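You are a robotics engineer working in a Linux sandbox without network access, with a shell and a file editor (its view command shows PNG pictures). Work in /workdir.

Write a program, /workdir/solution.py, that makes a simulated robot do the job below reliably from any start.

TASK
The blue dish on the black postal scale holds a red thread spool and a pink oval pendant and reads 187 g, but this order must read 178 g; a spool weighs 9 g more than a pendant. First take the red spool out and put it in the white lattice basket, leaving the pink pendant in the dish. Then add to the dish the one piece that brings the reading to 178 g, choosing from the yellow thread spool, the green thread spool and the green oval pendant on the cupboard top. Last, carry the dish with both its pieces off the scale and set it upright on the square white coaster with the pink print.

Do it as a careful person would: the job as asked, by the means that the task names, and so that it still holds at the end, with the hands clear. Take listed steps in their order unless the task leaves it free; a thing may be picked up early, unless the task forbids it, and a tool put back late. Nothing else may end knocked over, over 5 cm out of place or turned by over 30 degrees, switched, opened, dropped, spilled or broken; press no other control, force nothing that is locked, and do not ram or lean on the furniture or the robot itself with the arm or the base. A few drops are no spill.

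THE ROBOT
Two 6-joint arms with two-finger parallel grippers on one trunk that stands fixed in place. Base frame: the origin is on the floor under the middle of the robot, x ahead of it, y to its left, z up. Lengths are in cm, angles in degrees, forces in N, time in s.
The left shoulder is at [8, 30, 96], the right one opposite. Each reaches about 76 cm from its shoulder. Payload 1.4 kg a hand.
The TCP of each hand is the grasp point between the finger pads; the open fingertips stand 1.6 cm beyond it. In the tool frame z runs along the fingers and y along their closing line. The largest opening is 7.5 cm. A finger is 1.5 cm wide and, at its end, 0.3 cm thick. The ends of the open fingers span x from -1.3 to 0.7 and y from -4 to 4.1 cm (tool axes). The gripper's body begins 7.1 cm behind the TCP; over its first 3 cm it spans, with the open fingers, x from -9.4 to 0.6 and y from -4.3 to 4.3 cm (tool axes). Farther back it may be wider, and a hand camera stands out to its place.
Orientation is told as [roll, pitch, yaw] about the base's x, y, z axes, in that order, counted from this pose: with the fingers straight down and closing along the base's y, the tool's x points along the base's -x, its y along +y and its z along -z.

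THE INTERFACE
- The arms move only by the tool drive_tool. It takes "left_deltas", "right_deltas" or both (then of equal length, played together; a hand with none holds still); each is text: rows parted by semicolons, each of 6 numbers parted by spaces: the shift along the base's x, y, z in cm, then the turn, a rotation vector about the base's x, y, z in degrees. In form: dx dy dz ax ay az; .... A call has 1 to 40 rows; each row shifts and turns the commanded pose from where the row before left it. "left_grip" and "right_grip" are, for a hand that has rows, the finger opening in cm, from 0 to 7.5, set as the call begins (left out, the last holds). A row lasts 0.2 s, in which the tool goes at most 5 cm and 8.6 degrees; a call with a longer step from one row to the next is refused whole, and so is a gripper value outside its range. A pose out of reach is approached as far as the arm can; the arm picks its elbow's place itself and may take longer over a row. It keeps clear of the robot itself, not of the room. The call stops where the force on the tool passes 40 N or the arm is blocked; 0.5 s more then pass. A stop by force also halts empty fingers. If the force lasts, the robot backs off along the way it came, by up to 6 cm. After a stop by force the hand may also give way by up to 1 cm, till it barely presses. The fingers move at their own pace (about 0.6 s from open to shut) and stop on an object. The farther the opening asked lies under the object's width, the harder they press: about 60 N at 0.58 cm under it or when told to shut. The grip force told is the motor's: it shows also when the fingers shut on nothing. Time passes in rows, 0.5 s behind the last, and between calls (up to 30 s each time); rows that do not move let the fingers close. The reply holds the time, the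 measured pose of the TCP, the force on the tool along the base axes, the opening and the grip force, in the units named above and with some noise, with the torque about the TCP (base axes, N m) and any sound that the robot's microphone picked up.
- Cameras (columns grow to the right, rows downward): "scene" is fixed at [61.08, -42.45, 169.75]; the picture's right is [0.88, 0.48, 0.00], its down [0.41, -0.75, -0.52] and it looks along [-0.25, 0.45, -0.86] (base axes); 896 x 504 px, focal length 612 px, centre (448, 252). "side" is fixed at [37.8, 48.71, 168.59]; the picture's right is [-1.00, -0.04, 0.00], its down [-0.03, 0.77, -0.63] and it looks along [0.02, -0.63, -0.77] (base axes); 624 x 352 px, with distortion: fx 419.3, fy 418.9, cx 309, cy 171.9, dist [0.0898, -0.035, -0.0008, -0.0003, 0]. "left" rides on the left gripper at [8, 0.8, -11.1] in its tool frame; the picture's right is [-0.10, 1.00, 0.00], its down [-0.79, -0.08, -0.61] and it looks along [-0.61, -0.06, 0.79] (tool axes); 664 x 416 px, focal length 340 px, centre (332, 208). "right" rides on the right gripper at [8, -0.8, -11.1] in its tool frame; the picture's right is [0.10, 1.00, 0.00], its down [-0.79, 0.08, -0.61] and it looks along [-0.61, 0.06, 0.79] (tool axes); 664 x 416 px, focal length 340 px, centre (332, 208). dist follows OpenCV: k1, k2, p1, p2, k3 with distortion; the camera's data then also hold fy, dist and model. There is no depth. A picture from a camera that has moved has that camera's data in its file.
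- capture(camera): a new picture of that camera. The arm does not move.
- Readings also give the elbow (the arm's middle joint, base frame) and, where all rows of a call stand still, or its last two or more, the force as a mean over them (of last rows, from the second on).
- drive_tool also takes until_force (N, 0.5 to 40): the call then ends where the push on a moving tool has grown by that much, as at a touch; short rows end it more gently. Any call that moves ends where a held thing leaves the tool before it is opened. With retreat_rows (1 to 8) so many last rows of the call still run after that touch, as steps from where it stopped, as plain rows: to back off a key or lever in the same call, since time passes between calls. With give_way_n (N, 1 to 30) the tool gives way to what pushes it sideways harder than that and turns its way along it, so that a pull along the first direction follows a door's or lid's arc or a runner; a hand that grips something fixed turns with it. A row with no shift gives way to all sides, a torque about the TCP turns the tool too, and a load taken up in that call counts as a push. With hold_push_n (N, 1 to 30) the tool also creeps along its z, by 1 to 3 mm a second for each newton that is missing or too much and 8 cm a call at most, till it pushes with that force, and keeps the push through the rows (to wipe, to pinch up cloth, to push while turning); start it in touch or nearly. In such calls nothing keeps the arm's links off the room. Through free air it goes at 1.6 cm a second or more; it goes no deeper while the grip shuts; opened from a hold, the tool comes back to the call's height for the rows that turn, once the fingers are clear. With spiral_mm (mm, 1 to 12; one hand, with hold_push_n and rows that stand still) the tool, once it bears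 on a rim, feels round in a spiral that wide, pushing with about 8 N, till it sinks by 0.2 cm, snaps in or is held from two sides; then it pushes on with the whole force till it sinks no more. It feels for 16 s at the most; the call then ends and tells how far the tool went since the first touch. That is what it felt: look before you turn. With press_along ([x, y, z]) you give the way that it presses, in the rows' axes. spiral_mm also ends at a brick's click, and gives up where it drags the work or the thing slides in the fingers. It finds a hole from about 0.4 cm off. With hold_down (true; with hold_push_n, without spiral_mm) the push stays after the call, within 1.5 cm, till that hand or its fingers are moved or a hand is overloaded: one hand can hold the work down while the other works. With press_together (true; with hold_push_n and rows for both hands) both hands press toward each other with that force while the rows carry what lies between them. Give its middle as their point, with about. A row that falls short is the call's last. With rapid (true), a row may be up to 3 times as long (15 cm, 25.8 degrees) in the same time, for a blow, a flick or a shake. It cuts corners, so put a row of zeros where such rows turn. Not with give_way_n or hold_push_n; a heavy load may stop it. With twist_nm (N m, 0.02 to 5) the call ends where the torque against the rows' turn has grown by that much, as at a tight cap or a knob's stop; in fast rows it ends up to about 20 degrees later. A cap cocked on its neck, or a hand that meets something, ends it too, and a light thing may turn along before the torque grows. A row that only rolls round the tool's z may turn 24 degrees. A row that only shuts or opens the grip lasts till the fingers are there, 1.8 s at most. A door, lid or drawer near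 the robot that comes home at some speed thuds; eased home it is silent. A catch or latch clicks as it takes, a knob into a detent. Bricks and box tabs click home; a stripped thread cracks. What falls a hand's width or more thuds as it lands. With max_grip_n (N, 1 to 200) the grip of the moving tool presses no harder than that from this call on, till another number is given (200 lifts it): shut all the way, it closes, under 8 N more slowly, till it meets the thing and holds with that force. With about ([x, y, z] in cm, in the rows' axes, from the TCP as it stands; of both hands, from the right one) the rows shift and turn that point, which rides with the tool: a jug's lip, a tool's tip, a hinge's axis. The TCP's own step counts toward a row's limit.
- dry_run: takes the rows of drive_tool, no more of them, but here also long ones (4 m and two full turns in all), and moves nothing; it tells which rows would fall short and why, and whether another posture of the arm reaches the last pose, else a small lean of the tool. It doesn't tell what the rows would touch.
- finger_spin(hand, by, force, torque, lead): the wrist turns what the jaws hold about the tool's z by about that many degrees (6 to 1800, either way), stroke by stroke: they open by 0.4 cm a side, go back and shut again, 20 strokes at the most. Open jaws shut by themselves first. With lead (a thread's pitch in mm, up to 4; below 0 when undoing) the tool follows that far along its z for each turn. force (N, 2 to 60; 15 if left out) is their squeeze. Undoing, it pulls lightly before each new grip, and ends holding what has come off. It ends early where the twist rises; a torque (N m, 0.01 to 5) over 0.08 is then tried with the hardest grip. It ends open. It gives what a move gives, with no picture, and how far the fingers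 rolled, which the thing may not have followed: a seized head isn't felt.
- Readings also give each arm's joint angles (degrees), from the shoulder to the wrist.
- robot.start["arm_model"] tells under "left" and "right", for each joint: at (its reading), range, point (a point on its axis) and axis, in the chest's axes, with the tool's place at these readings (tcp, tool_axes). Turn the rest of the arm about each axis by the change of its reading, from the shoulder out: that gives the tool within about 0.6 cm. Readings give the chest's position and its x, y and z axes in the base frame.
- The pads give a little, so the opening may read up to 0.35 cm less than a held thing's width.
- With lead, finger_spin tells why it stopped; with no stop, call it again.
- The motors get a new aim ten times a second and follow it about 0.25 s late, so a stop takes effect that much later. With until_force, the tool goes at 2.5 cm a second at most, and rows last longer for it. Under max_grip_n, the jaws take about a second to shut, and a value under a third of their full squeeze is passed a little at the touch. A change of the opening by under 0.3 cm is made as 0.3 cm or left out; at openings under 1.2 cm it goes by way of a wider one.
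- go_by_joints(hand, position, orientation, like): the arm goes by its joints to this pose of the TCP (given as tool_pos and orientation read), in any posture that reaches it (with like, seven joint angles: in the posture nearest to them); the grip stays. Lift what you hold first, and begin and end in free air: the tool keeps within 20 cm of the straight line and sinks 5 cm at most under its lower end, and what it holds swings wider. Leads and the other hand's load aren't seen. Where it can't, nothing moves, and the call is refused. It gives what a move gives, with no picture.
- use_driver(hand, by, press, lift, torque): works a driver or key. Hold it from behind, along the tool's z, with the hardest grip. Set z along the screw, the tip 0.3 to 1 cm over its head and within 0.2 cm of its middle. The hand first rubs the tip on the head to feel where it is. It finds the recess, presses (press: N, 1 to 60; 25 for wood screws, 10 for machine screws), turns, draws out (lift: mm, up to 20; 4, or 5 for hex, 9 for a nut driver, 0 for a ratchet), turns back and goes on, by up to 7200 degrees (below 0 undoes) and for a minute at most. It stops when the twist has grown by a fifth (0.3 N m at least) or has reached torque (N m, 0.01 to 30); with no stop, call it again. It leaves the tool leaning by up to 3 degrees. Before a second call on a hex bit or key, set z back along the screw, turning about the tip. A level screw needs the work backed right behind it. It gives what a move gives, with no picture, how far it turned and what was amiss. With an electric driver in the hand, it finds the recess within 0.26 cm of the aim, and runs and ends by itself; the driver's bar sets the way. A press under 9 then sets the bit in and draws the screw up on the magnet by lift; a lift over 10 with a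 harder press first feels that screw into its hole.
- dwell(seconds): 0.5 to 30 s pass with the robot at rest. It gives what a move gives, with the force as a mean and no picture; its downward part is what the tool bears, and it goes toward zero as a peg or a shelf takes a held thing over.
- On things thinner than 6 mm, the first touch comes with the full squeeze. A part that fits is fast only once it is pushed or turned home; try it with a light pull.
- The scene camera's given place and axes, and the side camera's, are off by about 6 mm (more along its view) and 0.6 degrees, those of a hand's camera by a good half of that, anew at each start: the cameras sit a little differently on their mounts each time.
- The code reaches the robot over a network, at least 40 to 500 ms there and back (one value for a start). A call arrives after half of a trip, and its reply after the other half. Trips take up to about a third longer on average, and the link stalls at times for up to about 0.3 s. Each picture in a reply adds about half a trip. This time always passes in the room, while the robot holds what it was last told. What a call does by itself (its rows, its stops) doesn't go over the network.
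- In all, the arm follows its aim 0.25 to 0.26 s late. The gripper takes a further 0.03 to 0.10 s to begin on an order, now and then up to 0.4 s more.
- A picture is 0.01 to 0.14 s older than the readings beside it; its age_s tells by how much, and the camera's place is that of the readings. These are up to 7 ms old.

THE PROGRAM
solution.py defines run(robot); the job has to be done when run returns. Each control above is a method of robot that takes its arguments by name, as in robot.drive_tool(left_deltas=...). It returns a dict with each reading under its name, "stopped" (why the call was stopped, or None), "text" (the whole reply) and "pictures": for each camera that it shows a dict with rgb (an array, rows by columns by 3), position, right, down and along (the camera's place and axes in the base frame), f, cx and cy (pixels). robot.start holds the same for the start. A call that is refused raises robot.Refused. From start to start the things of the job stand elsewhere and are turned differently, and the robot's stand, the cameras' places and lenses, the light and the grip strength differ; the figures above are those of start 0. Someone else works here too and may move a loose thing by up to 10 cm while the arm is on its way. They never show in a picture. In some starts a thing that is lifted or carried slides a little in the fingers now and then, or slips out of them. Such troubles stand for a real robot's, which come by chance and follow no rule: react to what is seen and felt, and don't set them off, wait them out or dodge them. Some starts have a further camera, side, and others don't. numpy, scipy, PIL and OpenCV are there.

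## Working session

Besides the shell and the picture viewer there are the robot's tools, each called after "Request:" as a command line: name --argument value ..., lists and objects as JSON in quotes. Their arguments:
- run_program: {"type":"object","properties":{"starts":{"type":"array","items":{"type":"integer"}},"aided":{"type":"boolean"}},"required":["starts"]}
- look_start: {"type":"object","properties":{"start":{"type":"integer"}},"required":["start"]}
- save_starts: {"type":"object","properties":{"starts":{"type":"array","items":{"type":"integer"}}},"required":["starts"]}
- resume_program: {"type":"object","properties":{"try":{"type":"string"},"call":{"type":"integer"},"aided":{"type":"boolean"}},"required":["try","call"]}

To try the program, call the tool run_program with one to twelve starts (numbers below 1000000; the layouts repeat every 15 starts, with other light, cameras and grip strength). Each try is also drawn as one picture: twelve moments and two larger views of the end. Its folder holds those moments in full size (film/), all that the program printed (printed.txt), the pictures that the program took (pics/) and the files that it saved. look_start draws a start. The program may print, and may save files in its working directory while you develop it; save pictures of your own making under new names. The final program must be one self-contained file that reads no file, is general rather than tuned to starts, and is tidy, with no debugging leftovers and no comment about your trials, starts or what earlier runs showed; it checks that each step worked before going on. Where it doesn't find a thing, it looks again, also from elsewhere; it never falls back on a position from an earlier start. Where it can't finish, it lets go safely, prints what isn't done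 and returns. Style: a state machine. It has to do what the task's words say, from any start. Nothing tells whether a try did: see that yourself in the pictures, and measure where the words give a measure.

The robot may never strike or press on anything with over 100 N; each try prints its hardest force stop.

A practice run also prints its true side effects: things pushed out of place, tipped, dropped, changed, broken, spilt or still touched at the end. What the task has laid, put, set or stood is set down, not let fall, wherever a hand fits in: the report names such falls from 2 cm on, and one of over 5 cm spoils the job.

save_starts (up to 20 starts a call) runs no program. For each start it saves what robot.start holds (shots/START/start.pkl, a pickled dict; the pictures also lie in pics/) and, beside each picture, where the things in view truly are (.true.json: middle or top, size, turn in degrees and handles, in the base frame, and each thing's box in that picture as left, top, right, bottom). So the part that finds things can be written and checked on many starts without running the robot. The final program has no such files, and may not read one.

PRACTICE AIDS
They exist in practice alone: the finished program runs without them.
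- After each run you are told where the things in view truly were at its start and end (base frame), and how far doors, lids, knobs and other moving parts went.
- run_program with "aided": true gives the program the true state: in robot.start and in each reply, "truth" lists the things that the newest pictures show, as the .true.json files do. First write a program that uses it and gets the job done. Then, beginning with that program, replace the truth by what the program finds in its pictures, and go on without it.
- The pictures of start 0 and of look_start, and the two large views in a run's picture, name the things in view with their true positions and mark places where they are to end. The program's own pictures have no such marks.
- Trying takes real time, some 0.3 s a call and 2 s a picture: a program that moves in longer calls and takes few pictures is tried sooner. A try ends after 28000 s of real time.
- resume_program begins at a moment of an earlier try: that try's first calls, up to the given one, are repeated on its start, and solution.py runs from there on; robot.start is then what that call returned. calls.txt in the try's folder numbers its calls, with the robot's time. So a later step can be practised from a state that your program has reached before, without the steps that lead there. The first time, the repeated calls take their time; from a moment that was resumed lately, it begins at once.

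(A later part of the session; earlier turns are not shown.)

Request:
run_program --starts '[66,67,69,70,71,72,73,74,75,76,77,78]' --aided false

```text
start 66: the program ran to its end; ended at 182 s after 130 calls; force stops 0; side effects: none; picture: runs/027_start66/film.png
truly, at the start (base frame, cm): thread spool middle [52.2, -2.8, 89.3], turned -94.0 degrees; white basket middle [47.0, -21.0, 88.0], turned -90.0 degrees; green resin pendant middle [41.1, 14.6, 85.4], turned 38.0 degrees; blue bead dish middle [52.6, -1.0, 89.3], turned -90.0 degrees; pink inked coaster middle [58.8, 17.2, 85.2], turned 98.0 degrees; thread spool middle [41.0, 23.0, 87.1], turned -90.0 degrees; pink paper tape middle [47.8, -23.5, 86.0], turned -141.0 degrees; thread spool middle [59.0, 31.0, 87.1], turned -90.0 degrees; purple paper tape middle [45.8, -17.7, 86.8], turned -141.0 degrees; postal scale tare button middle [42.2, -6.5, 86.9], slid to -0.0 (shut 0.0, open 0.2); postal scale middle [50.8, -1.0, 85.9], turned -90.0 degrees; pink resin pendant middle [54.1, -0.7, 87.6], turned -87.0 degrees; sponge middle [65.0, -25.0, 86.6]; desk lamp middle [58.9, -39.0, 107.8], turned -90.0 degrees; tags drawer middle [76.2, 31.0, 87.4], slid to 0.0 (shut 0.0, open 11.0); charms drawer middle [76.2, 31.0, 94.3], slid to 0.0 (shut 0.0, open 11.0)
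truly, at the end (base frame, cm): thread spool middle [50.0, -19.7, 87.4], turned -124.0 degrees; white basket middle [47.7, -20.8, 88.0], turned -90.0 degrees; green resin pendant middle [59.1, 16.7, 86.6], turned 22.0 degrees; blue bead dish middle [59.2, 17.2, 87.9], turned -88.0 degrees; pink inked coaster middle [58.8, 17.2, 85.2], turned 98.0 degrees; thread spool middle [41.0, 23.0, 87.1], turned -90.0 degrees; pink paper tape middle [48.5, -23.5, 86.0], turned -141.0 degrees; purple paper tape middle [46.5, -17.5, 86.8], turned -141.0 degrees; postal scale tare button middle [42.2, -6.5, 86.9], slid to -0.0 (shut 0.0, open 0.2); thread spool middle [59.0, 31.0, 87.1], turned -90.0 degrees; desk lamp middle [58.9, -39.0, 107.8], turned -90.0 degrees; postal scale middle [50.8, -1.0, 85.9], turned -90.0 degrees; pink resin pendant middle [60.8, 17.7, 86.1], turned -81.0 degrees; sponge middle [65.0, -25.0, 86.6]; desk lamp switch middle [66.1, -43.7, 87.2], slid to -0.0 (shut 0.0, open 0.2)
truly, parts that move: postal scale tare button slides from 0 (shut) to 2 (open) mm: -0 at the start, -0 to -0 on the way, -0 at the end; tags drawer slides from 0 (shut) to 110 (open) mm: 0 at the start, 0 to 0 on the way, 0 at the end; charms drawer slides from 0 (shut) to 110 (open) mm: 0 at the start, 0 to 0 on the way, 0 at the end; erasers drawer slides from 0 (shut) to 110 (open) mm: 0 at the start, 0 to 0 on the way, 0 at the end; thread drawer slides from 0 (shut) to 110 (open) mm: 0 at the start, 0 to 0 on the way, 0 at the end; tape drawer slides from 0 (shut) to 110 (open) mm: 0 at the start, 0 to 0 on the way, 0 at the end; resin lamp start key slides from 0 (shut) to 2 (open) mm: -0 at the start, -0 to -0 on the way, -0 at the end; desk lamp switch slides from 0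 (shut) to 2 (open) mm: -0 at the start, -0 to -0 on the way, -0 at the end

start 67: the program ran to its end; ended at 197 s after 134 calls; force stops 0; side effects: none; picture: runs/027_start67/film.png
truly, at the start (base frame, cm): thread spool middle [52.2, -7.8, 89.3], turned -94.0 degrees; white basket middle [47.0, -26.0, 88.0], turned -90.0 degrees; green resin pendant middle [50.9, 7.8, 85.4], turned -65.0 degrees; blue bead dish middle [52.6, -6.0, 89.3], turned -90.0 degrees; pink inked coaster middle [60.9, 15.5, 85.2], turned -121.0 degrees; thread spool middle [41.0, 18.0, 87.1], turned -90.0 degrees; purple paper tape middle [45.8, -22.7, 86.8], turned -141.0 degrees; pink paper tape middle [47.8, -28.5, 86.0], turned -141.0 degrees; thread spool middle [59.0, 26.0, 87.1], turned -90.0 degrees; postal scale tare button middle [42.2, -11.5, 86.9], slid to -0.0 (shut 0.0, open 0.2); postal scale middle [50.8, -6.0, 85.9], turned -90.0 degrees; pink resin pendant middle [54.1, -5.7, 87.6], turned -87.0 degrees; sponge middle [65.0, -30.0, 86.6]; desk lamp middle [58.9, -44.0, 107.8], turned -90.0 degrees; tags drawer middle [76.2, 26.0, 87.4], slid to 0.0 (shut 0.0, open 11.0); thread drawer middle [76.2, 36.3, 87.4], slid to 0.0 (shut 0.0, open 11.0)
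truly, at the end (base frame, cm): thread spool middle [49.2, -24.9, 87.4], turned -114.0 degrees; white basket middle [47.0, -26.0, 88.0], turned -90.0 degrees; green resin pendant middle [59.3, 15.9, 86.5], turned -78.0 degrees; blue bead dish middle [60.8, 15.6, 87.9], turned -89.0 degrees; pink inked coaster middle [60.9, 15.5, 85.2], turned -121.0 degrees; purple paper tape middle [45.8, -22.7, 86.8], turned -141.0 degrees; pink paper tape middle [47.8, -28.5, 86.0], turned -141.0 degrees; thread spool middle [41.0, 18.0, 87.1], turned -90.0 degrees; postal scale tare button middle [42.2, -11.5, 86.9], slid to -0.0 (shut 0.0, open 0.2); postal scale middle [50.8, -6.0, 85.9], turned -90.0 degrees; thread spool middle [59.0, 26.0, 87.1], turned -90.0 degrees; desk lamp middle [58.9, -44.0, 107.8], turned -90.0 degrees; sponge middle [65.0, -30.0, 86.6]; pink resin pendant middle [62.4, 15.9, 86.1], turned -86.0 degrees
truly, parts that move: postal scale tare button slides from 0 (shut) to 2 (open) mm: -0 at the start, -0 to -0 on the way, -0 at the end; tags drawer slides from 0 (shut) to 110 (open) mm: 0 at the start, 0 to 0 on the way, 0 at the end; thread drawer slides from 0 (shut) to 110 (open) mm: 0 at the start, 0 to 0 on the way, 0 at the end; charms drawer slides from 0 (shut) to 110 (open) mm: 0 at the start, 0 to 0 on the way, 0 at the end; clips drawer slides from 0 (shut) to 110 (open) mm: 0 at the start, 0 to 0 on the way, 0 at the end; glue remover spray trigger turns from 0 (shut) to 20 (open) degrees: -0 at the start, -0 to -0 on the way, -0 at the end; desk lamp switch slides from 0 (shut) to 2 (open) mm: -0 at the start, -0 to -0 on the way, -0 at the end; resin lamp start key slides from 0 (shut) to 2 (open) mm: -0 at the start, -0 to -0 on the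 way, -0 at the end

start 69: the program ran to its end; ended at 182 s after 136 calls; force stops 0; side effects: none; picture: runs/027_start69/film.png
truly, at the start (base frame, cm): thread spool middle [57.2, -7.8, 89.3], turned -94.0 degrees; white basket middle [52.0, -26.0, 88.0], turned -90.0 degrees; green resin pendant middle [50.3, 7.5, 85.4], turned 33.0 degrees; blue bead dish middle [57.6, -6.0, 89.3], turned -90.0 degrees; pink inked coaster middle [65.2, 15.9, 85.2], turned -25.0 degrees; purple paper tape middle [50.8, -22.7, 86.8], turned -141.0 degrees; pink paper tape middle [52.8, -28.5, 86.0], turned -141.0 degrees; thread spool middle [46.0, 18.0, 87.1], turned -90.0 degrees; postal scale tare button middle [47.2, -11.5, 86.9], slid to -0.0 (shut 0.0, open 0.2); thread spool middle [64.0, 26.0, 87.1], turned -90.0 degrees; postal scale middle [55.8, -6.0, 85.9], turned -90.0 degrees; sponge middle [70.0, -30.0, 86.6]; pink resin pendant middle [59.1, -5.7, 87.6], turned -87.0 degrees; desk lamp middle [63.9, -44.0, 107.8], turned -90.0 degrees; desk lamp switch middle [71.1, -48.7, 87.2], slid to -0.0 (shut 0.0, open 0.2); tags drawer middle [81.2, 26.0, 87.4], slid to 0.0 (shut 0.0, open 11.0)
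truly, at the end (base frame, cm): thread spool middle [53.7, -24.9, 87.4], turned -114.0 degrees; white basket middle [52.2, -26.3, 88.0], turned -90.0 degrees; green resin pendant middle [64.7, 15.5, 86.6], turned 16.0 degrees; blue bead dish middle [65.2, 15.8, 87.9], turned -94.0 degrees; pink inked coaster middle [65.2, 15.9, 85.2], turned -26.0 degrees; purple paper tape middle [50.6, -22.7, 86.8], turned -142.0 degrees; thread spool middle [46.0, 18.0, 87.1], turned -90.0 degrees; pink paper tape middle [53.0, -29.4, 86.0], turned -133.0 degrees; postal scale tare button middle [47.2, -11.5, 86.9], slid to -0.0 (shut 0.0, open 0.2); postal scale middle [55.8, -6.0, 85.9], turned -90.0 degrees; thread spool middle [64.0, 26.0, 87.1], turned -90.0 degrees
truly, parts that move: postal scale tare button slides from 0 (shut) to 2 (open) mm: -0 at the start, -0 to -0 on the way, -0 at the end; desk lamp switch slides from 0 (shut) to 2 (open) mm: -0 at the start, -0 to -0 on the way, -0 at the end; tags drawer slides from 0 (shut) to 110 (open) mm: 0 at the start, 0 to 0 on the way, 0 at the end; thread drawer slides from 0 (shut) to 110 (open) mm: 0 at the start, 0 to 0 on the way, 0 at the end; charms drawer slides from 0 (shut) to 110 (open) mm: 0 at the start, 0 to 0 on the way, 0 at the end; middle craft cupboard door turns from 0 (shut) to 108 (open) degrees: 0 at the start, 0 to 0 on the way, 0 at the end; clips drawer slides from 0 (shut) to 110 (open) mm: 0 at the start, 0 to 0 on the way, 0 at the end; glue remover spray trigger turns from 0 (shut) to 20 (open) degrees: -0 at the start, -0 to -0 on the way, -0 at the end

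start 70: the program ran to its end; ended at 159 s after 132 calls; force stops 0; side effects: none; picture: runs/027_start70/film.png
truly, at the start (base frame, cm): thread spool middle [52.2, -2.8, 89.3], turned -94.0 degrees; white basket middle [47.0, -21.0, 88.0], turned -90.0 degrees; green resin pendant middle [48.4, 13.4, 85.4], turned -21.0 degrees; blue bead dish middle [52.6, -1.0, 89.3], turned -90.0 degrees; pink inked coaster middle [58.9, 16.2, 85.2], turned -154.0 degrees; thread spool middle [41.0, 23.0, 87.1], turned -90.0 degrees; pink paper tape middle [47.8, -23.5, 86.0], turned -141.0 degrees; thread spool middle [59.0, 31.0, 87.1], turned -90.0 degrees; purple paper tape middle [45.8, -17.7, 86.8], turned -141.0 degrees; postal scale tare button middle [42.2, -6.5, 86.9], slid to -0.0 (shut 0.0, open 0.2); postal scale middle [50.8, -1.0, 85.9], turned -90.0 degrees; pink resin pendant middle [54.1, -0.7, 87.6], turned -87.0 degrees; sponge middle [65.0, -25.0, 86.6]; desk lamp middle [58.9, -39.0, 107.8], turned -90.0 degrees; tags drawer middle [76.2, 31.0, 87.4], slid to 0.0 (shut 0.0, open 11.0); charms drawer middle [76.2, 31.0, 94.3], slid to 0.0 (shut 0.0, open 11.0)
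truly, at the end (base frame, cm): thread spool middle [49.4, -19.9, 87.4], turned -135.0 degrees; white basket middle [47.0, -21.0, 88.0], turned -90.0 degrees; green resin pendant middle [58.1, 15.4, 86.1], turned -15.0 degrees; blue bead dish middle [58.9, 16.3, 87.9], turned -89.0 degrees; pink inked coaster middle [58.9, 16.2, 85.2], turned -154.0 degrees; thread spool middle [41.0, 23.0, 87.1], turned -90.0 degrees; pink paper tape middle [47.8, -23.5, 86.0], turned -141.0 degrees; purple paper tape middle [45.8, -17.7, 86.8], turned -141.0 degrees; postal scale tare button middle [42.2, -6.5, 86.9], slid to -0.0 (shut 0.0, open 0.2); thread spool middle [59.0, 31.0, 87.1], turned -90.0 degrees; desk lamp middle [58.9, -39.0, 107.8], turned -90.0 degrees; postal scale middle [50.8, -1.0, 85.9], turned -90.0 degrees; pink resin pendant middle [60.5, 16.8, 86.1], turned -81.0 degrees; sponge middle [65.0, -25.0, 86.6]; desk lamp switch middle [66.1, -43.7, 87.2], slid to -0.0 (shut 0.0, open 0.2)
truly, parts that move: postal scale tare button slides from 0 (shut) to 2 (open) mm: -0 at the start, -0 to -0 on the way, -0 at the end; tags drawer slides from 0 (shut) to 110 (open) mm: 0 at the start, 0 to 0 on the way, 0 at the end; charms drawer slides from 0 (shut) to 110 (open) mm: 0 at the start, 0 to 0 on the way, 0 at the end; erasers drawer slides from 0 (shut) to 110 (open) mm: 0 at the start, 0 to 0 on the way, 0 at the end; tape drawer slides from 0 (shut) to 110 (open) mm: 0 at the start, 0 to 0 on the way, 0 at the end; clips drawer slides from 0 (shut) to 110 (open) mm: 0 at the start, 0 to 0 on the way, 0 at the end; desk lamp switch slides from 0 (shut) to 2 (open) mm: -0 at the start, -0 to -0 on the way, -0 at the end; glue remover spray trigger turns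 from 0 (shut) to 20 (open) degrees: -0 at the start, -0 to -0 on the way, -0 at the end

start 71: the program ran to its end; ended at 185 s after 137 calls; force stops 0; side effects: none; picture: runs/027_start71/film.png
truly, at the start (base frame, cm): thread spool middle [52.2, -2.8, 89.3], turned -94.0 degrees; white basket middle [47.0, -21.0, 88.0], turned -90.0 degrees; green resin pendant middle [44.6, 12.9, 85.4], turned -15.0 degrees; blue bead dish middle [52.6, -1.0, 89.3], turned -90.0 degrees; pink inked coaster middle [57.3, 20.9, 85.2], turned 134.0 degrees; thread spool middle [41.0, 23.0, 87.1], turned -90.0 degrees; pink paper tape middle [47.8, -23.5, 86.0], turned -141.0 degrees; thread spool middle [59.0, 31.0, 87.1], turned -90.0 degrees; purple paper tape middle [45.8, -17.7, 86.8], turned -141.0 degrees; postal scale tare button middle [42.2, -6.5, 86.9], slid to -0.0 (shut 0.0, open 0.2); postal scale middle [50.8, -1.0, 85.9], turned -90.0 degrees; pink resin pendant middle [54.1, -0.7, 87.6], turned -87.0 degrees; sponge middle [65.0, -25.0, 86.6]; desk lamp middle [58.9, -39.0, 107.8], turned -90.0 degrees; tags drawer middle [76.2, 31.0, 87.4], slid to 0.0 (shut 0.0, open 11.0); charms drawer middle [76.2, 31.0, 94.3], slid to 0.0 (shut 0.0, open 11.0)
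truly, at the end (base frame, cm): thread spool middle [49.6, -19.9, 87.4], turned -134.0 degrees; white basket middle [48.0, -20.8, 88.0], turned -90.0 degrees; green resin pendant middle [56.6, 21.8, 86.6], turned 14.0 degrees; blue bead dish middle [57.2, 20.9, 87.9], turned -89.0 degrees; pink inked coaster middle [57.3, 20.9, 85.2], turned 134.0 degrees; thread spool middle [41.0, 23.0, 87.1], turned -90.0 degrees; pink paper tape middle [48.7, -23.6, 86.0], turned -140.0 degrees; purple paper tape middle [46.6, -17.4, 86.8], turned -141.0 degrees; postal scale tare button middle [42.2, -6.5, 86.9], slid to -0.0 (shut 0.0, open 0.2); thread spool middle [59.0, 31.0, 87.1], turned -90.0 degrees; pink resin pendant middle [58.9, 21.3, 86.1], turned -83.0 degrees; desk lamp middle [58.9, -39.0, 107.8], turned -90.0 degrees; postal scale middle [50.8, -1.0, 85.9], turned -90.0 degrees; sponge middle [65.0, -25.0, 86.6]; desk lamp switch middle [66.1, -43.7, 87.2], slid to -0.0 (shut 0.0, open 0.2)
truly, parts that move: postal scale tare button slides from 0 (shut) to 2 (open) mm: -0 at the start, -0 to -0 on the way, -0 at the end; tags drawer slides from 0 (shut) to 110 (open) mm: 0 at the start, 0 to 0 on the way, 0 at the end; charms drawer slides from 0 (shut) to 110 (open) mm: 0 at the start, 0 to 0 on the way, 0 at the end; erasers drawer slides from 0 (shut) to 110 (open) mm: 0 at the start, 0 to 0 on the way, 0 at the end; tape drawer slides from 0 (shut) to 110 (open) mm: 0 at the start, 0 to 0 on the way, 0 at the end; resin lamp start key slides from 0 (shut) to 2 (open) mm: -0 at the start, -0 to -0 on the way, -0 at the end; desk lamp switch slides from 0 (shut) to 2 (open) mm: -0 at the start, -0 to -0 on the way, -0 at the end; glue remover spray trigger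 turns from 0 (shut) to 20 (open) degrees: -0 at the start, -0 to -0 on the way, -0 at the end

start 72: the program ran to its end; ended at 193 s after 136 calls; force stops 0; side effects: none; picture: runs/027_start72/film.png
truly, at the start (base frame, cm): thread spool middle [52.2, -2.8, 89.3], turned -94.0 degrees; white basket middle [47.0, -21.0, 88.0], turned -90.0 degrees; green resin pendant middle [40.2, 13.5, 85.4], turned 173.0 degrees; blue bead dish middle [52.6, -1.0, 89.3], turned -90.0 degrees; pink inked coaster middle [56.2, 17.1, 85.2], turned -161.0 degrees; thread spool middle [41.0, 23.0, 87.1], turned -90.0 degrees; pink paper tape middle [47.8, -23.5, 86.0], turned -141.0 degrees; purple paper tape middle [45.8, -17.7, 86.8], turned -141.0 degrees; thread spool middle [59.0, 31.0, 87.1], turned -90.0 degrees; postal scale tare button middle [42.2, -6.5, 86.9], slid to -0.0 (shut 0.0, open 0.2); postal scale middle [50.8, -1.0, 85.9], turned -90.0 degrees; pink resin pendant middle [54.1, -0.7, 87.6], turned -87.0 degrees; sponge middle [65.0, -25.0, 86.6]; desk lamp middle [58.9, -39.0, 107.8], turned -90.0 degrees; tags drawer middle [76.2, 31.0, 87.4], slid to 0.0 (shut 0.0, open 11.0); charms drawer middle [76.2, 31.0, 94.3], slid to 0.0 (shut 0.0, open 11.0)
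truly, at the end (base frame, cm): thread spool middle [49.4, -19.7, 87.4], turned -125.0 degrees; white basket middle [47.0, -21.0, 88.0], turned -90.0 degrees; green resin pendant middle [55.3, 15.4, 86.1], turned 154.0 degrees; blue bead dish middle [56.9, 16.5, 87.9], turned -94.0 degrees; pink inked coaster middle [56.5, 16.9, 85.2], turned -162.0 degrees; thread spool middle [41.0, 23.0, 87.1], turned -90.0 degrees; pink paper tape middle [47.8, -23.5, 86.0], turned -141.0 degrees; purple paper tape middle [45.8, -17.7, 86.8], turned -141.0 degrees; postal scale tare button middle [42.2, -6.5, 86.9], slid to -0.0 (shut 0.0, open 0.2); thread spool middle [59.0, 31.0, 87.1], turned -90.0 degrees; desk lamp middle [58.9, -39.0, 107.8], turned -90.0 degrees; pink resin pendant middle [58.6, 16.6, 86.1], turned -86.0 degrees; postal scale middle [50.8, -1.0, 85.9], turned -90.0 degrees; sponge middle [65.0, -25.0, 86.6]; desk lamp switch middle [66.1, -43.7, 87.2], slid to -0.0 (shut 0.0, open 0.2)
truly, parts that move: postal scale tare button slides from 0 (shut) to 2 (open) mm: -0 at the start, -0 to -0 on the way, -0 at the end; tags drawer slides from 0 (shut) to 110 (open) mm: 0 at the start, 0 to 0 on the way, 0 at the end; charms drawer slides from 0 (shut) to 110 (open) mm: 0 at the start, 0 to 0 on the way, 0 at the end; erasers drawer slides from 0 (shut) to 110 (open) mm: 0 at the start, 0 to 0 on the way, 0 at the end; tape drawer slides from 0 (shut) to 110 (open) mm: 0 at the start, 0 to 0 on the way, 0 at the end; desk lamp switch slides from 0 (shut) to 2 (open) mm: -0 at the start, -0 to -0 on the way, -0 at the end; glue remover spray trigger turns from 0 (shut) to 20 (open) degrees: -0 at the start, -0 to -0 on the way, -0 at the end

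start 73: the program ran to its end; ended at 161 s after 127 calls; force stops 0; side effects: none; picture: runs/027_start73/film.png
truly, at the start (base frame, cm): thread spool middle [52.2, -2.8, 89.3], turned -94.0 degrees; white basket middle [47.0, -21.0, 88.0], turned -90.0 degrees; green resin pendant middle [41.1, 14.1, 85.4], turned 178.0 degrees; blue bead dish middle [52.6, -1.0, 89.3], turned -90.0 degrees; pink inked coaster middle [57.9, 20.2, 85.2], turned -129.0 degrees; thread spool middle [41.0, 23.0, 87.1], turned -90.0 degrees; pink paper tape middle [47.8, -23.5, 86.0], turned -141.0 degrees; thread spool middle [59.0, 31.0, 87.1], turned -90.0 degrees; purple paper tape middle [45.8, -17.7, 86.8], turned -141.0 degrees; postal scale tare button middle [42.2, -6.5, 86.9], slid to -0.0 (shut 0.0, open 0.2); postal scale middle [50.8, -1.0, 85.9], turned -90.0 degrees; pink resin pendant middle [54.1, -0.7, 87.6], turned -87.0 degrees; sponge middle [65.0, -25.0, 86.6]; desk lamp middle [58.9, -39.0, 107.8], turned -90.0 degrees; tags drawer middle [76.2, 31.0, 87.4], slid to 0.0 (shut 0.0, open 11.0); charms drawer middle [76.2, 31.0, 94.3], slid to 0.0 (shut 0.0, open 11.0)
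truly, at the end (base frame, cm): thread spool middle [49.4, -19.8, 87.4], turned -124.0 degrees; white basket middle [47.0, -21.0, 88.0], turned -90.0 degrees; green resin pendant middle [56.9, 19.1, 86.4], turned -175.0 degrees; blue bead dish middle [57.9, 20.2, 87.9], turned -90.0 degrees; pink inked coaster middle [57.9, 20.2, 85.2], turned -129.0 degrees; thread spool middle [41.0, 23.0, 87.1], turned -90.0 degrees; pink paper tape middle [47.8, -23.5, 86.0], turned -141.0 degrees; purple paper tape middle [45.8, -17.7, 86.8], turned -141.0 degrees; postal scale tare button middle [42.2, -6.5, 86.9], slid to -0.0 (shut 0.0, open 0.2); thread spool middle [59.0, 31.0, 87.1], turned -90.0 degrees; desk lamp middle [58.9, -39.0, 107.8], turned -90.0 degrees; pink resin pendant middle [59.6, 20.6, 86.1], turned -82.0 degrees; postal scale middle [50.8, -1.0, 85.9], turned -90.0 degrees; sponge middle [65.0, -25.0, 86.6]; desk lamp switch middle [66.1, -43.7, 87.2], slid to -0.0 (shut 0.0, open 0.2)
truly, parts that move: postal scale tare button slides from 0 (shut) to 2 (open) mm: -0 at the start, -0 to -0 on the way, -0 at the end; tags drawer slides from 0 (shut) to 110 (open) mm: 0 at the start, 0 to 0 on the way, 0 at the end; charms drawer slides from 0 (shut) to 110 (open) mm: 0 at the start, 0 to 0 on the way, 0 at the end; erasers drawer slides from 0 (shut) to 110 (open) mm: 0 at the start, 0 to 0 on the way, 0 at the end; tape drawer slides from 0 (shut) to 110 (open) mm: 0 at the start, 0 to 0 on the way, 0 at the end; resin lamp start key slides from 0 (shut) to 2 (open) mm: -0 at the start, -0 to -0 on the way, -0 at the end; desk lamp switch slides from 0 (shut) to 2 (open) mm: -0 at the start, -0 to -0 on the way, -0 at the end; glue remover spray trigger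 turns from 0 (shut) to 20 (open) degrees: -0 at the start, -0 to -0 on the way, -0 at the end

start 74: the program ran to its end; ended at 152 s after 129 calls; force stops 0; side effects: none; picture: runs/027_start74/film.png
truly, at the start (base frame, cm): thread spool middle [47.2, 2.2, 89.3], turned -94.0 degrees; white basket middle [42.0, -16.0, 88.0], turned -90.0 degrees; green resin pendant middle [43.3, 18.0, 85.4], turned -53.0 degrees; blue bead dish middle [47.6, 4.0, 89.3], turned -90.0 degrees; pink inked coaster middle [51.7, 21.5, 85.2], turned -95.0 degrees; thread spool middle [36.0, 28.0, 87.1], turned -90.0 degrees; thread spool middle [54.0, 36.0, 87.1], turned -90.0 degrees; pink paper tape middle [42.8, -18.5, 86.0], turned -141.0 degrees; purple paper tape middle [40.8, -12.7, 86.8], turned -141.0 degrees; postal scale middle [45.8, 4.0, 85.9], turned -90.0 degrees; pink resin pendant middle [49.1, 4.3, 87.6], turned -87.0 degrees; desk lamp middle [53.9, -34.0, 107.8], turned -90.0 degrees; postal scale tare button middle [37.2, -1.5, 86.9], slid to -0.0 (shut 0.0, open 0.2); sponge middle [60.0, -20.0, 86.6]; erasers drawer middle [71.2, 25.7, 87.4], slid to 0.0 (shut 0.0, open 11.0); tags drawer middle [71.2, 36.0, 87.4], slid to 0.0 (shut 0.0, open 11.0)
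truly, at the end (base frame, cm): thread spool middle [43.9, -14.8, 87.4], turned -135.0 degrees; white basket middle [42.0, -16.0, 88.0], turned -90.0 degrees; green resin pendant middle [50.5, 20.9, 86.1], turned -29.0 degrees; blue bead dish middle [51.7, 21.5, 87.9], turned -89.0 degrees; pink inked coaster middle [51.7, 21.5, 85.2], turned -95.0 degrees; thread spool middle [36.0, 28.0, 87.1], turned -90.0 degrees; pink paper tape middle [42.8, -18.5, 86.0], turned -141.0 degrees; purple paper tape middle [40.6, -12.5, 86.8], turned -140.0 degrees; thread spool middle [54.0, 36.0, 87.1], turned -90.0 degrees; pink resin pendant middle [53.3, 21.9, 86.1], turned -82.0 degrees; postal scale tare button middle [37.2, -1.5, 86.9], slid to -0.0 (shut 0.0, open 0.2); desk lamp middle [53.9, -34.0, 107.8], turned -90.0 degrees; sponge middle [60.0, -20.0, 86.6]; desk lamp switch middle [61.1, -38.7, 87.2], slid to -0.0 (shut 0.0, open 0.2); postal scale middle [45.8, 4.0, 85.9], turned -90.0 degrees
truly, parts that move: postal scale tare button slides from 0 (shut) to 2 (open) mm: -0 at the start, -0 to -0 on the way, -0 at the end; erasers drawer slides from 0 (shut) to 110 (open) mm: 0 at the start, 0 to 0 on the way, 0 at the end; tags drawer slides from 0 (shut) to 110 (open) mm: 0 at the start, 0 to 0 on the way, 0 at the end; tape drawer slides from 0 (shut) to 110 (open) mm: 0 at the start, 0 to 0 on the way, 0 at the end; charms drawer slides from 0 (shut) to 110 (open) mm: 0 at the start, 0 to 0 on the way, 0 at the end; desk lamp switch slides from 0 (shut) to 2 (open) mm: -0 at the start, -0 to -0 on the way, -0 at the end; glue remover spray trigger turns from 0 (shut) to 20 (open) degrees: -0 at the start, -0 to -0 on the way, -0 at the end

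start 75: the program ran to its end; ended at 195 s after 145 calls; force stops 0; side effects: none; picture: runs/027_start75/film.png
truly, at the start (base frame, cm): thread spool middle [52.2, -2.8, 89.3], turned -94.0 degrees; white basket middle [47.0, -21.0, 88.0], turned -90.0 degrees; green resin pendant middle [39.7, 12.0, 85.4], turned 100.0 degrees; blue bead dish middle [52.6, -1.0, 89.3], turned -90.0 degrees; pink inked coaster middle [60.9, 17.8, 85.2], turned -80.0 degrees; thread spool middle [41.0, 23.0, 87.1], turned -90.0 degrees; pink paper tape middle [47.8, -23.5, 86.0], turned -141.0 degrees; thread spool middle [59.0, 31.0, 87.1], turned -90.0 degrees; purple paper tape middle [45.8, -17.7, 86.8], turned -141.0 degrees; postal scale tare button middle [42.2, -6.5, 86.9], slid to -0.0 (shut 0.0, open 0.2); postal scale middle [50.8, -1.0, 85.9], turned -90.0 degrees; pink resin pendant middle [54.1, -0.7, 87.6], turned -87.0 degrees; sponge middle [65.0, -25.0, 86.6]; desk lamp middle [58.9, -39.0, 107.8], turned -90.0 degrees; tags drawer middle [76.2, 31.0, 87.4], slid to 0.0 (shut 0.0, open 11.0); charms drawer middle [76.2, 31.0, 94.3], slid to 0.0 (shut 0.0, open 11.0)
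truly, at the end (base frame, cm): thread spool middle [49.5, -19.7, 87.4], turned -124.0 degrees; white basket middle [47.2, -21.0, 88.0], turned -90.0 degrees; green resin pendant middle [59.4, 17.9, 86.5], turned 154.0 degrees; blue bead dish middle [60.3, 18.0, 87.9], turned -92.0 degrees; pink inked coaster middle [60.9, 17.8, 85.2], turned -80.0 degrees; thread spool middle [41.0, 23.0, 87.1], turned -90.0 degrees; pink paper tape middle [48.0, -23.5, 86.0], turned -141.0 degrees; purple paper tape middle [46.0, -17.7, 86.8], turned -141.0 degrees; postal scale tare button middle [42.2, -6.5, 86.9], slid to -0.0 (shut 0.0, open 0.2); thread spool middle [59.0, 31.0, 87.1], turned -90.0 degrees; desk lamp middle [58.9, -39.0, 107.8], turned -90.0 degrees; postal scale middle [50.8, -1.0, 85.9], turned -90.0 degrees; sponge middle [65.0, -25.0, 86.6]; pink resin pendant middle [62.0, 18.2, 86.1], turned -83.0 degrees
truly, parts that move: postal scale tare button slides from 0 (shut) to 2 (open) mm: -0 at the start, -0 to -0 on the way, -0 at the end; tags drawer slides from 0 (shut) to 110 (open) mm: 0 at the start, 0 to 0 on the way, 0 at the end; charms drawer slides from 0 (shut) to 110 (open) mm: 0 at the start, 0 to 0 on the way, 0 at the end; erasers drawer slides from 0 (shut) to 110 (open) mm: 0 at the start, 0 to 0 on the way, 0 at the end; tape drawer slides from 0 (shut) to 110 (open) mm: 0 at the start, 0 to 0 on the way, 0 at the end; resin lamp start key slides from 0 (shut) to 2 (open) mm: -0 at the start, -0 to -0 on the way, -0 at the end; glue remover spray trigger turns from 0 (shut) to 20 (open) degrees: -0 at the start, -0 to -0 on the way, -0 at the end; desk lamp switch slides from 0 (shut) to 2 (open) mm: -0 at the start, -0 to -0 on the way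, -0 at the end

start 76: the program ran to its end; ended at 218 s after 136 calls; force stops 0; side effects: none; picture: runs/027_start76/film.png
truly, at the start (base frame, cm): thread spool middle [57.2, -2.8, 89.3], turned -94.0 degrees; white basket middle [52.0, -21.0, 88.0], turned -90.0 degrees; green resin pendant middle [47.6, 13.5, 85.4], turned -34.0 degrees; blue bead dish middle [57.6, -1.0, 89.3], turned -90.0 degrees; pink inked coaster middle [65.6, 15.4, 85.2], turned -85.0 degrees; thread spool middle [46.0, 23.0, 87.1], turned -90.0 degrees; pink paper tape middle [52.8, -23.5, 86.0], turned -141.0 degrees; purple paper tape middle [50.8, -17.7, 86.8], turned -141.0 degrees; thread spool middle [64.0, 31.0, 87.1], turned -90.0 degrees; postal scale tare button middle [47.2, -6.5, 86.9], slid to -0.0 (shut 0.0, open 0.2); sponge middle [70.0, -25.0, 86.6]; desk lamp middle [63.9, -39.0, 107.8], turned -90.0 degrees; postal scale middle [55.8, -1.0, 85.9], turned -90.0 degrees; desk lamp switch middle [71.1, -43.7, 87.2], slid to -0.0 (shut 0.0, open 0.2); pink resin pendant middle [59.1, -0.7, 87.6], turned -87.0 degrees; resin lamp start key middle [66.8, 61.0, 94.0], slid to -0.0 (shut 0.0, open 0.2)
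truly, at the end (base frame, cm): thread spool middle [54.4, -19.9, 87.4], turned -134.0 degrees; white basket middle [52.0, -21.0, 88.0], turned -90.0 degrees; green resin pendant middle [64.8, 15.8, 86.6], turned -47.0 degrees; blue bead dish middle [65.6, 15.5, 87.9], turned -87.0 degrees; pink inked coaster middle [65.6, 15.4, 85.2], turned -85.0 degrees; thread spool middle [46.0, 23.0, 87.1], turned -90.0 degrees; purple paper tape middle [50.8, -17.7, 86.8], turned -141.0 degrees; pink paper tape middle [52.8, -23.5, 86.0], turned -141.0 degrees; postal scale tare button middle [47.2, -6.5, 86.9], slid to -0.0 (shut 0.0, open 0.2); thread spool middle [64.0, 31.0, 87.1], turned -90.0 degrees; postal scale middle [55.8, -1.0, 85.9], turned -90.0 degrees; desk lamp middle [63.9, -39.0, 107.8], turned -90.0 degrees
truly, parts that move: postal scale tare button slides from 0 (shut) to 2 (open) mm: -0 at the start, -0 to -0 on the way, -0 at the end; desk lamp switch slides from 0 (shut) to 2 (open) mm: -0 at the start, -0 to -0 on the way, -0 at the end; resin lamp start key slides from 0 (shut) to 2 (open) mm: -0 at the start, -0 to -0 on the way, -0 at the end; tags drawer slides from 0 (shut) to 110 (open) mm: 0 at the start, 0 to 0 on the way, 0 at the end; charms drawer slides from 0 (shut) to 110 (open) mm: 0 at the start, 0 to 0 on the way, 0 at the end; middle craft cupboard door turns from 0 (shut) to 108 (open) degrees: 0 at the start, 0 to 0 on the way, 0 at the end; tape drawer slides from 0 (shut) to 110 (open) mm: 0 at the start, 0 to 0 on the way, 0 at the end; glue remover spray trigger turns from 0 (shut) to 20 (open) degrees: -0 at the start, -0 to -0 on the way, -0 at the end

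start 77: the program ran to its end; ended at 180 s after 129 calls; force stops 0; side effects: none; picture: runs/027_start77/film.png
truly, at the start (base frame, cm): thread spool middle [52.2, 2.2, 89.3], turned -94.0 degrees; white basket middle [47.0, -16.0, 88.0], turned -90.0 degrees; green resin pendant middle [38.3, 19.4, 85.4], turned 48.0 degrees; blue bead dish middle [52.6, 4.0, 89.3], turned -90.0 degrees; pink inked coaster middle [53.4, 22.1, 85.2], turned 61.0 degrees; thread spool middle [41.0, 28.0, 87.1], turned -90.0 degrees; pink paper tape middle [47.8, -18.5, 86.0], turned -141.0 degrees; purple paper tape middle [45.8, -12.7, 86.8], turned -141.0 degrees; thread spool middle [59.0, 36.0, 87.1], turned -90.0 degrees; desk lamp middle [58.9, -34.0, 107.8], turned -90.0 degrees; sponge middle [65.0, -20.0, 86.6]; desk lamp switch middle [66.1, -38.7, 87.2], slid to -0.0 (shut 0.0, open 0.2); postal scale middle [50.8, 4.0, 85.9], turned -90.0 degrees; postal scale tare button middle [42.2, -1.5, 86.9], slid to -0.0 (shut 0.0, open 0.2); pink resin pendant middle [54.1, 4.3, 87.6], turned -87.0 degrees; erasers drawer middle [76.2, 25.7, 87.4], slid to 0.0 (shut 0.0, open 11.0)
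truly, at the end (base frame, cm): thread spool middle [49.5, -14.7, 87.4], turned -124.0 degrees; white basket middle [47.0, -16.0, 88.0], turned -90.0 degrees; green resin pendant middle [52.3, 22.6, 86.5], turned 33.0 degrees; blue bead dish middle [53.6, 22.1, 87.9], turned -89.0 degrees; pink inked coaster middle [53.4, 22.1, 85.2], turned 60.0 degrees; thread spool middle [41.0, 28.0, 87.1], turned -90.0 degrees; pink paper tape middle [47.8, -18.5, 86.0], turned -141.0 degrees; purple paper tape middle [45.8, -12.7, 86.8], turned -141.0 degrees; pink resin pendant middle [55.3, 22.4, 86.1], turned -84.0 degrees; postal scale tare button middle [42.2, -1.5, 86.9], slid to -0.0 (shut 0.0, open 0.2); thread spool middle [59.0, 36.0, 87.1], turned -90.0 degrees; desk lamp middle [58.9, -34.0, 107.8], turned -90.0 degrees; postal scale middle [50.8, 4.0, 85.9], turned -90.0 degrees; sponge middle [65.0, -20.0, 86.6]; desk lamp switch middle [66.1, -38.7, 87.2], slid to -0.0 (shut 0.0, open 0.2)
truly, parts that move: desk lamp switch slides from 0 (shut) to 2 (open) mm: -0 at the start, -0 to -0 on the way, -0 at the end; postal scale tare button slides from 0 (shut) to 2 (open) mm: -0 at the start, -0 to -0 on the way, -0 at the end; erasers drawer slides from 0 (shut) to 110 (open) mm: 0 at the start, 0 to 0 on the way, 0 at the end; tags drawer slides from 0 (shut) to 110 (open) mm: 0 at the start, 0 to 0 on the way, 0 at the end; tape drawer slides from 0 (shut) to 110 (open) mm: 0 at the start, 0 to 0 on the way, 0 at the end; charms drawer slides from 0 (shut) to 110 (open) mm: 0 at the start, 0 to 0 on the way, 0 at the end; glue remover spray trigger turns from 0 (shut) to 20 (open) degrees: -0 at the start, -0 to -0 on the way, -0 at the end

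start 78: the program ran to its end; ended at 215 s after 153 calls; force stops 0; side effects: none; picture: runs/027_start78/film.png
truly, at the start (base frame, cm): thread spool middle [57.2, -7.8, 89.3], turned -94.0 degrees; white basket middle [52.0, -26.0, 88.0], turned -90.0 degrees; green resin pendant middle [44.4, 8.8, 85.4], turned -55.0 degrees; blue bead dish middle [57.6, -6.0, 89.3], turned -90.0 degrees; pink inked coaster middle [62.3, 14.4, 85.2], turned 161.0 degrees; purple paper tape middle [50.8, -22.7, 86.8], turned -141.0 degrees; pink paper tape middle [52.8, -28.5, 86.0], turned -141.0 degrees; thread spool middle [46.0, 18.0, 87.1], turned -90.0 degrees; postal scale tare button middle [47.2, -11.5, 86.9], slid to -0.0 (shut 0.0, open 0.2); thread spool middle [64.0, 26.0, 87.1], turned -90.0 degrees; postal scale middle [55.8, -6.0, 85.9], turned -90.0 degrees; sponge middle [70.0, -30.0, 86.6]; pink resin pendant middle [59.1, -5.7, 87.6], turned -87.0 degrees; desk lamp middle [63.9, -44.0, 107.8], turned -90.0 degrees; desk lamp switch middle [71.1, -48.7, 87.2], slid to -0.0 (shut 0.0, open 0.2); tags drawer middle [81.2, 26.0, 87.4], slid to 0.0 (shut 0.0, open 11.0)
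truly, at the end (base frame, cm): thread spool middle [54.4, -24.8, 87.4], turned -116.0 degrees; white basket middle [52.0, -26.0, 88.0], turned -90.0 degrees; green resin pendant middle [62.7, 12.9, 86.5], turned -62.0 degrees; blue bead dish middle [63.3, 14.1, 87.9], turned -85.0 degrees; pink inked coaster middle [62.4, 14.4, 85.2], turned 161.0 degrees; purple paper tape middle [50.8, -22.7, 86.8], turned -141.0 degrees; thread spool middle [46.0, 18.0, 87.1], turned -90.0 degrees; pink paper tape middle [52.8, -28.5, 86.0], turned -141.0 degrees; postal scale tare button middle [47.2, -11.5, 86.9], slid to -0.0 (shut 0.0, open 0.2); postal scale middle [55.8, -6.0, 85.9], turned -90.0 degrees; thread spool middle [64.0, 26.0, 87.1], turned -90.0 degrees
truly, parts that move: postal scale tare button slides from 0 (shut) to 2 (open) mm: -0 at the start, -0 to -0 on the way, -0 at the end; desk lamp switch slides from 0 (shut) to 2 (open) mm: -0 at the start, -0 to -0 on the way, -0 at the end; tags drawer slides from 0 (shut) to 110 (open) mm: 0 at the start, 0 to 0 on the way, 0 at the end; middle craft cupboard door turns from 0 (shut) to 108 (open) degrees: 0 at the start, 0 to 0 on the way, 0 at the end; thread drawer slides from 0 (shut) to 110 (open) mm: 0 at the start, 0 to 0 on the way, 0 at the end; resin lamp drawer slides from 0 (shut) to 105 (open) mm: 0 at the start, 0 to 0 on the way, 0 at the end; charms drawer slides from 0 (shut) to 110 (open) mm: 0 at the start, 0 to 0 on the way, 0 at the end; clips drawer slides from 0 (shut) to 110 (open) mm: 0 at the start, 0 to 0 on the way, 0 at the end
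```

```bash
cd /workdir; cp solution.py dev/final_027.py; rm -f /tmp/m.png && python - <<'E'
import glob,cv2,numpy as np
ims=[]
for s in [66,67]+list(range(69,79)):
    f=sorted(glob.glob(f'runs/027_start{s}/pics/*_left.png')+glob.glob(f'runs/027_start{s}/pics/*_right.png'),key=lambda p:p.split('/')[-1])[-1]
    im=cv2.imread(f)[0:260,170:500].copy(); cv2.putText(im,f'{s} '+f.split('/')[-1],(4,16),0,0.5,(0,255,255),1); ims.append(im)
cv2.imwrite('/tmp/m.png',np.vstack([np.hstack(ims[i:i+4]) for i in range(0,12,4)]))
E
cat runs/027_start*/printed.txt | head; ls runs/027_start78/pics/*.png | xargs -n1 basename | tr '\n' ' '
```

```text
000_left.png 000_right.png 000_scene.png 000_side.png 007_scene.png 008_side.png 011_right.png 014_right.png 016_right.png 022_right.png 030_right.png 034_right.png 039_right.png 045_right.png 060_right.png 062_right.png 065_right.png 067_right.png 076_right.png 083_right.png 087_right.png 091_right.png 095_right.png 107_right.png 114_left.png 120_right.png 127_left.png 131_left.png 139_left.png 143_left.png 149_left.png 153_left.png 157_left.png 161_left.png 166_left.png 179_left.png 
```

View /tmp/m.png

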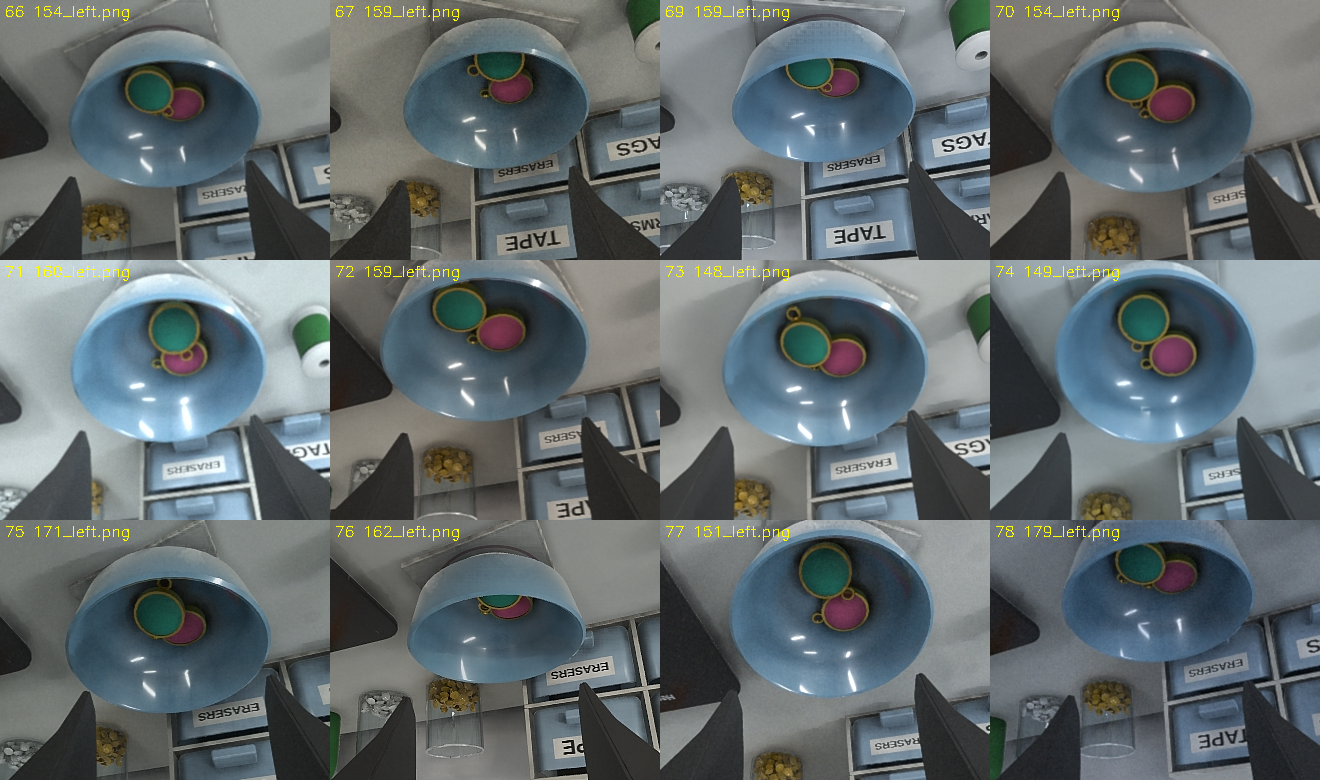

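View /workdir/runs/027_start78/film.png

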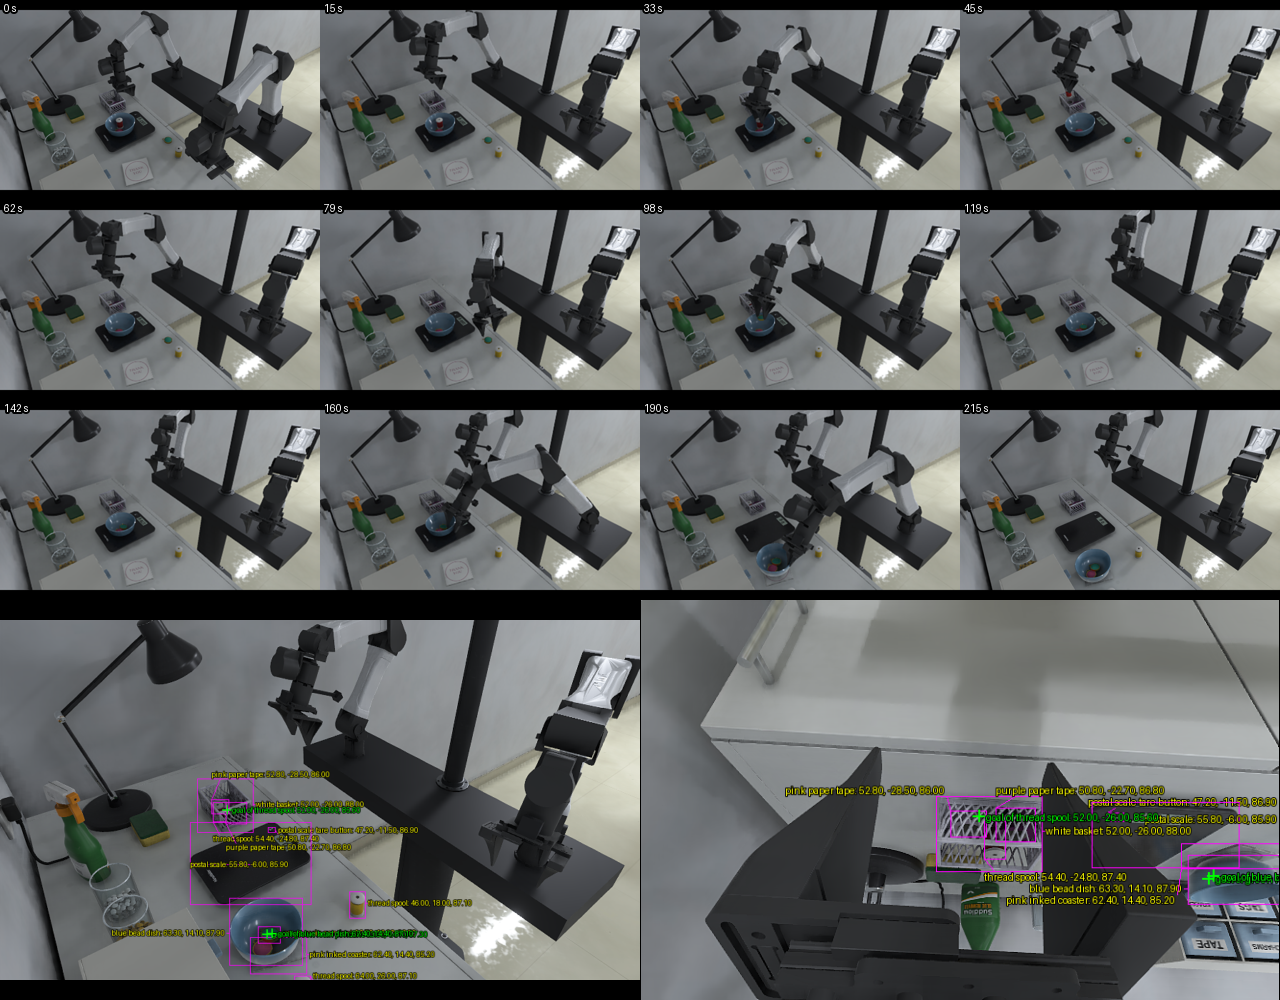

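```bash
cd /workdir && cmp solution.py runs/027_start78/solution.py && echo "identical to the tested file" && md5sum solution.py && grep -nE "^(import|from) " solution.py && tail -3 solution.py
```

```text
identical to the tested file
5b82d80bb2626f912502c2e8cdf64df3  solution.py
9:from dataclasses import dataclass, replace
10:from enum import Enum, auto
11:from functools import partial
12:from typing import Callable
14:import cv2
15:import numpy as np
16:from scipy.ndimage import map_coordinates, uniform_filter1d
17:from scipy.spatial.transform import Rotation

def run(robot):
    Job(robot).run()
```

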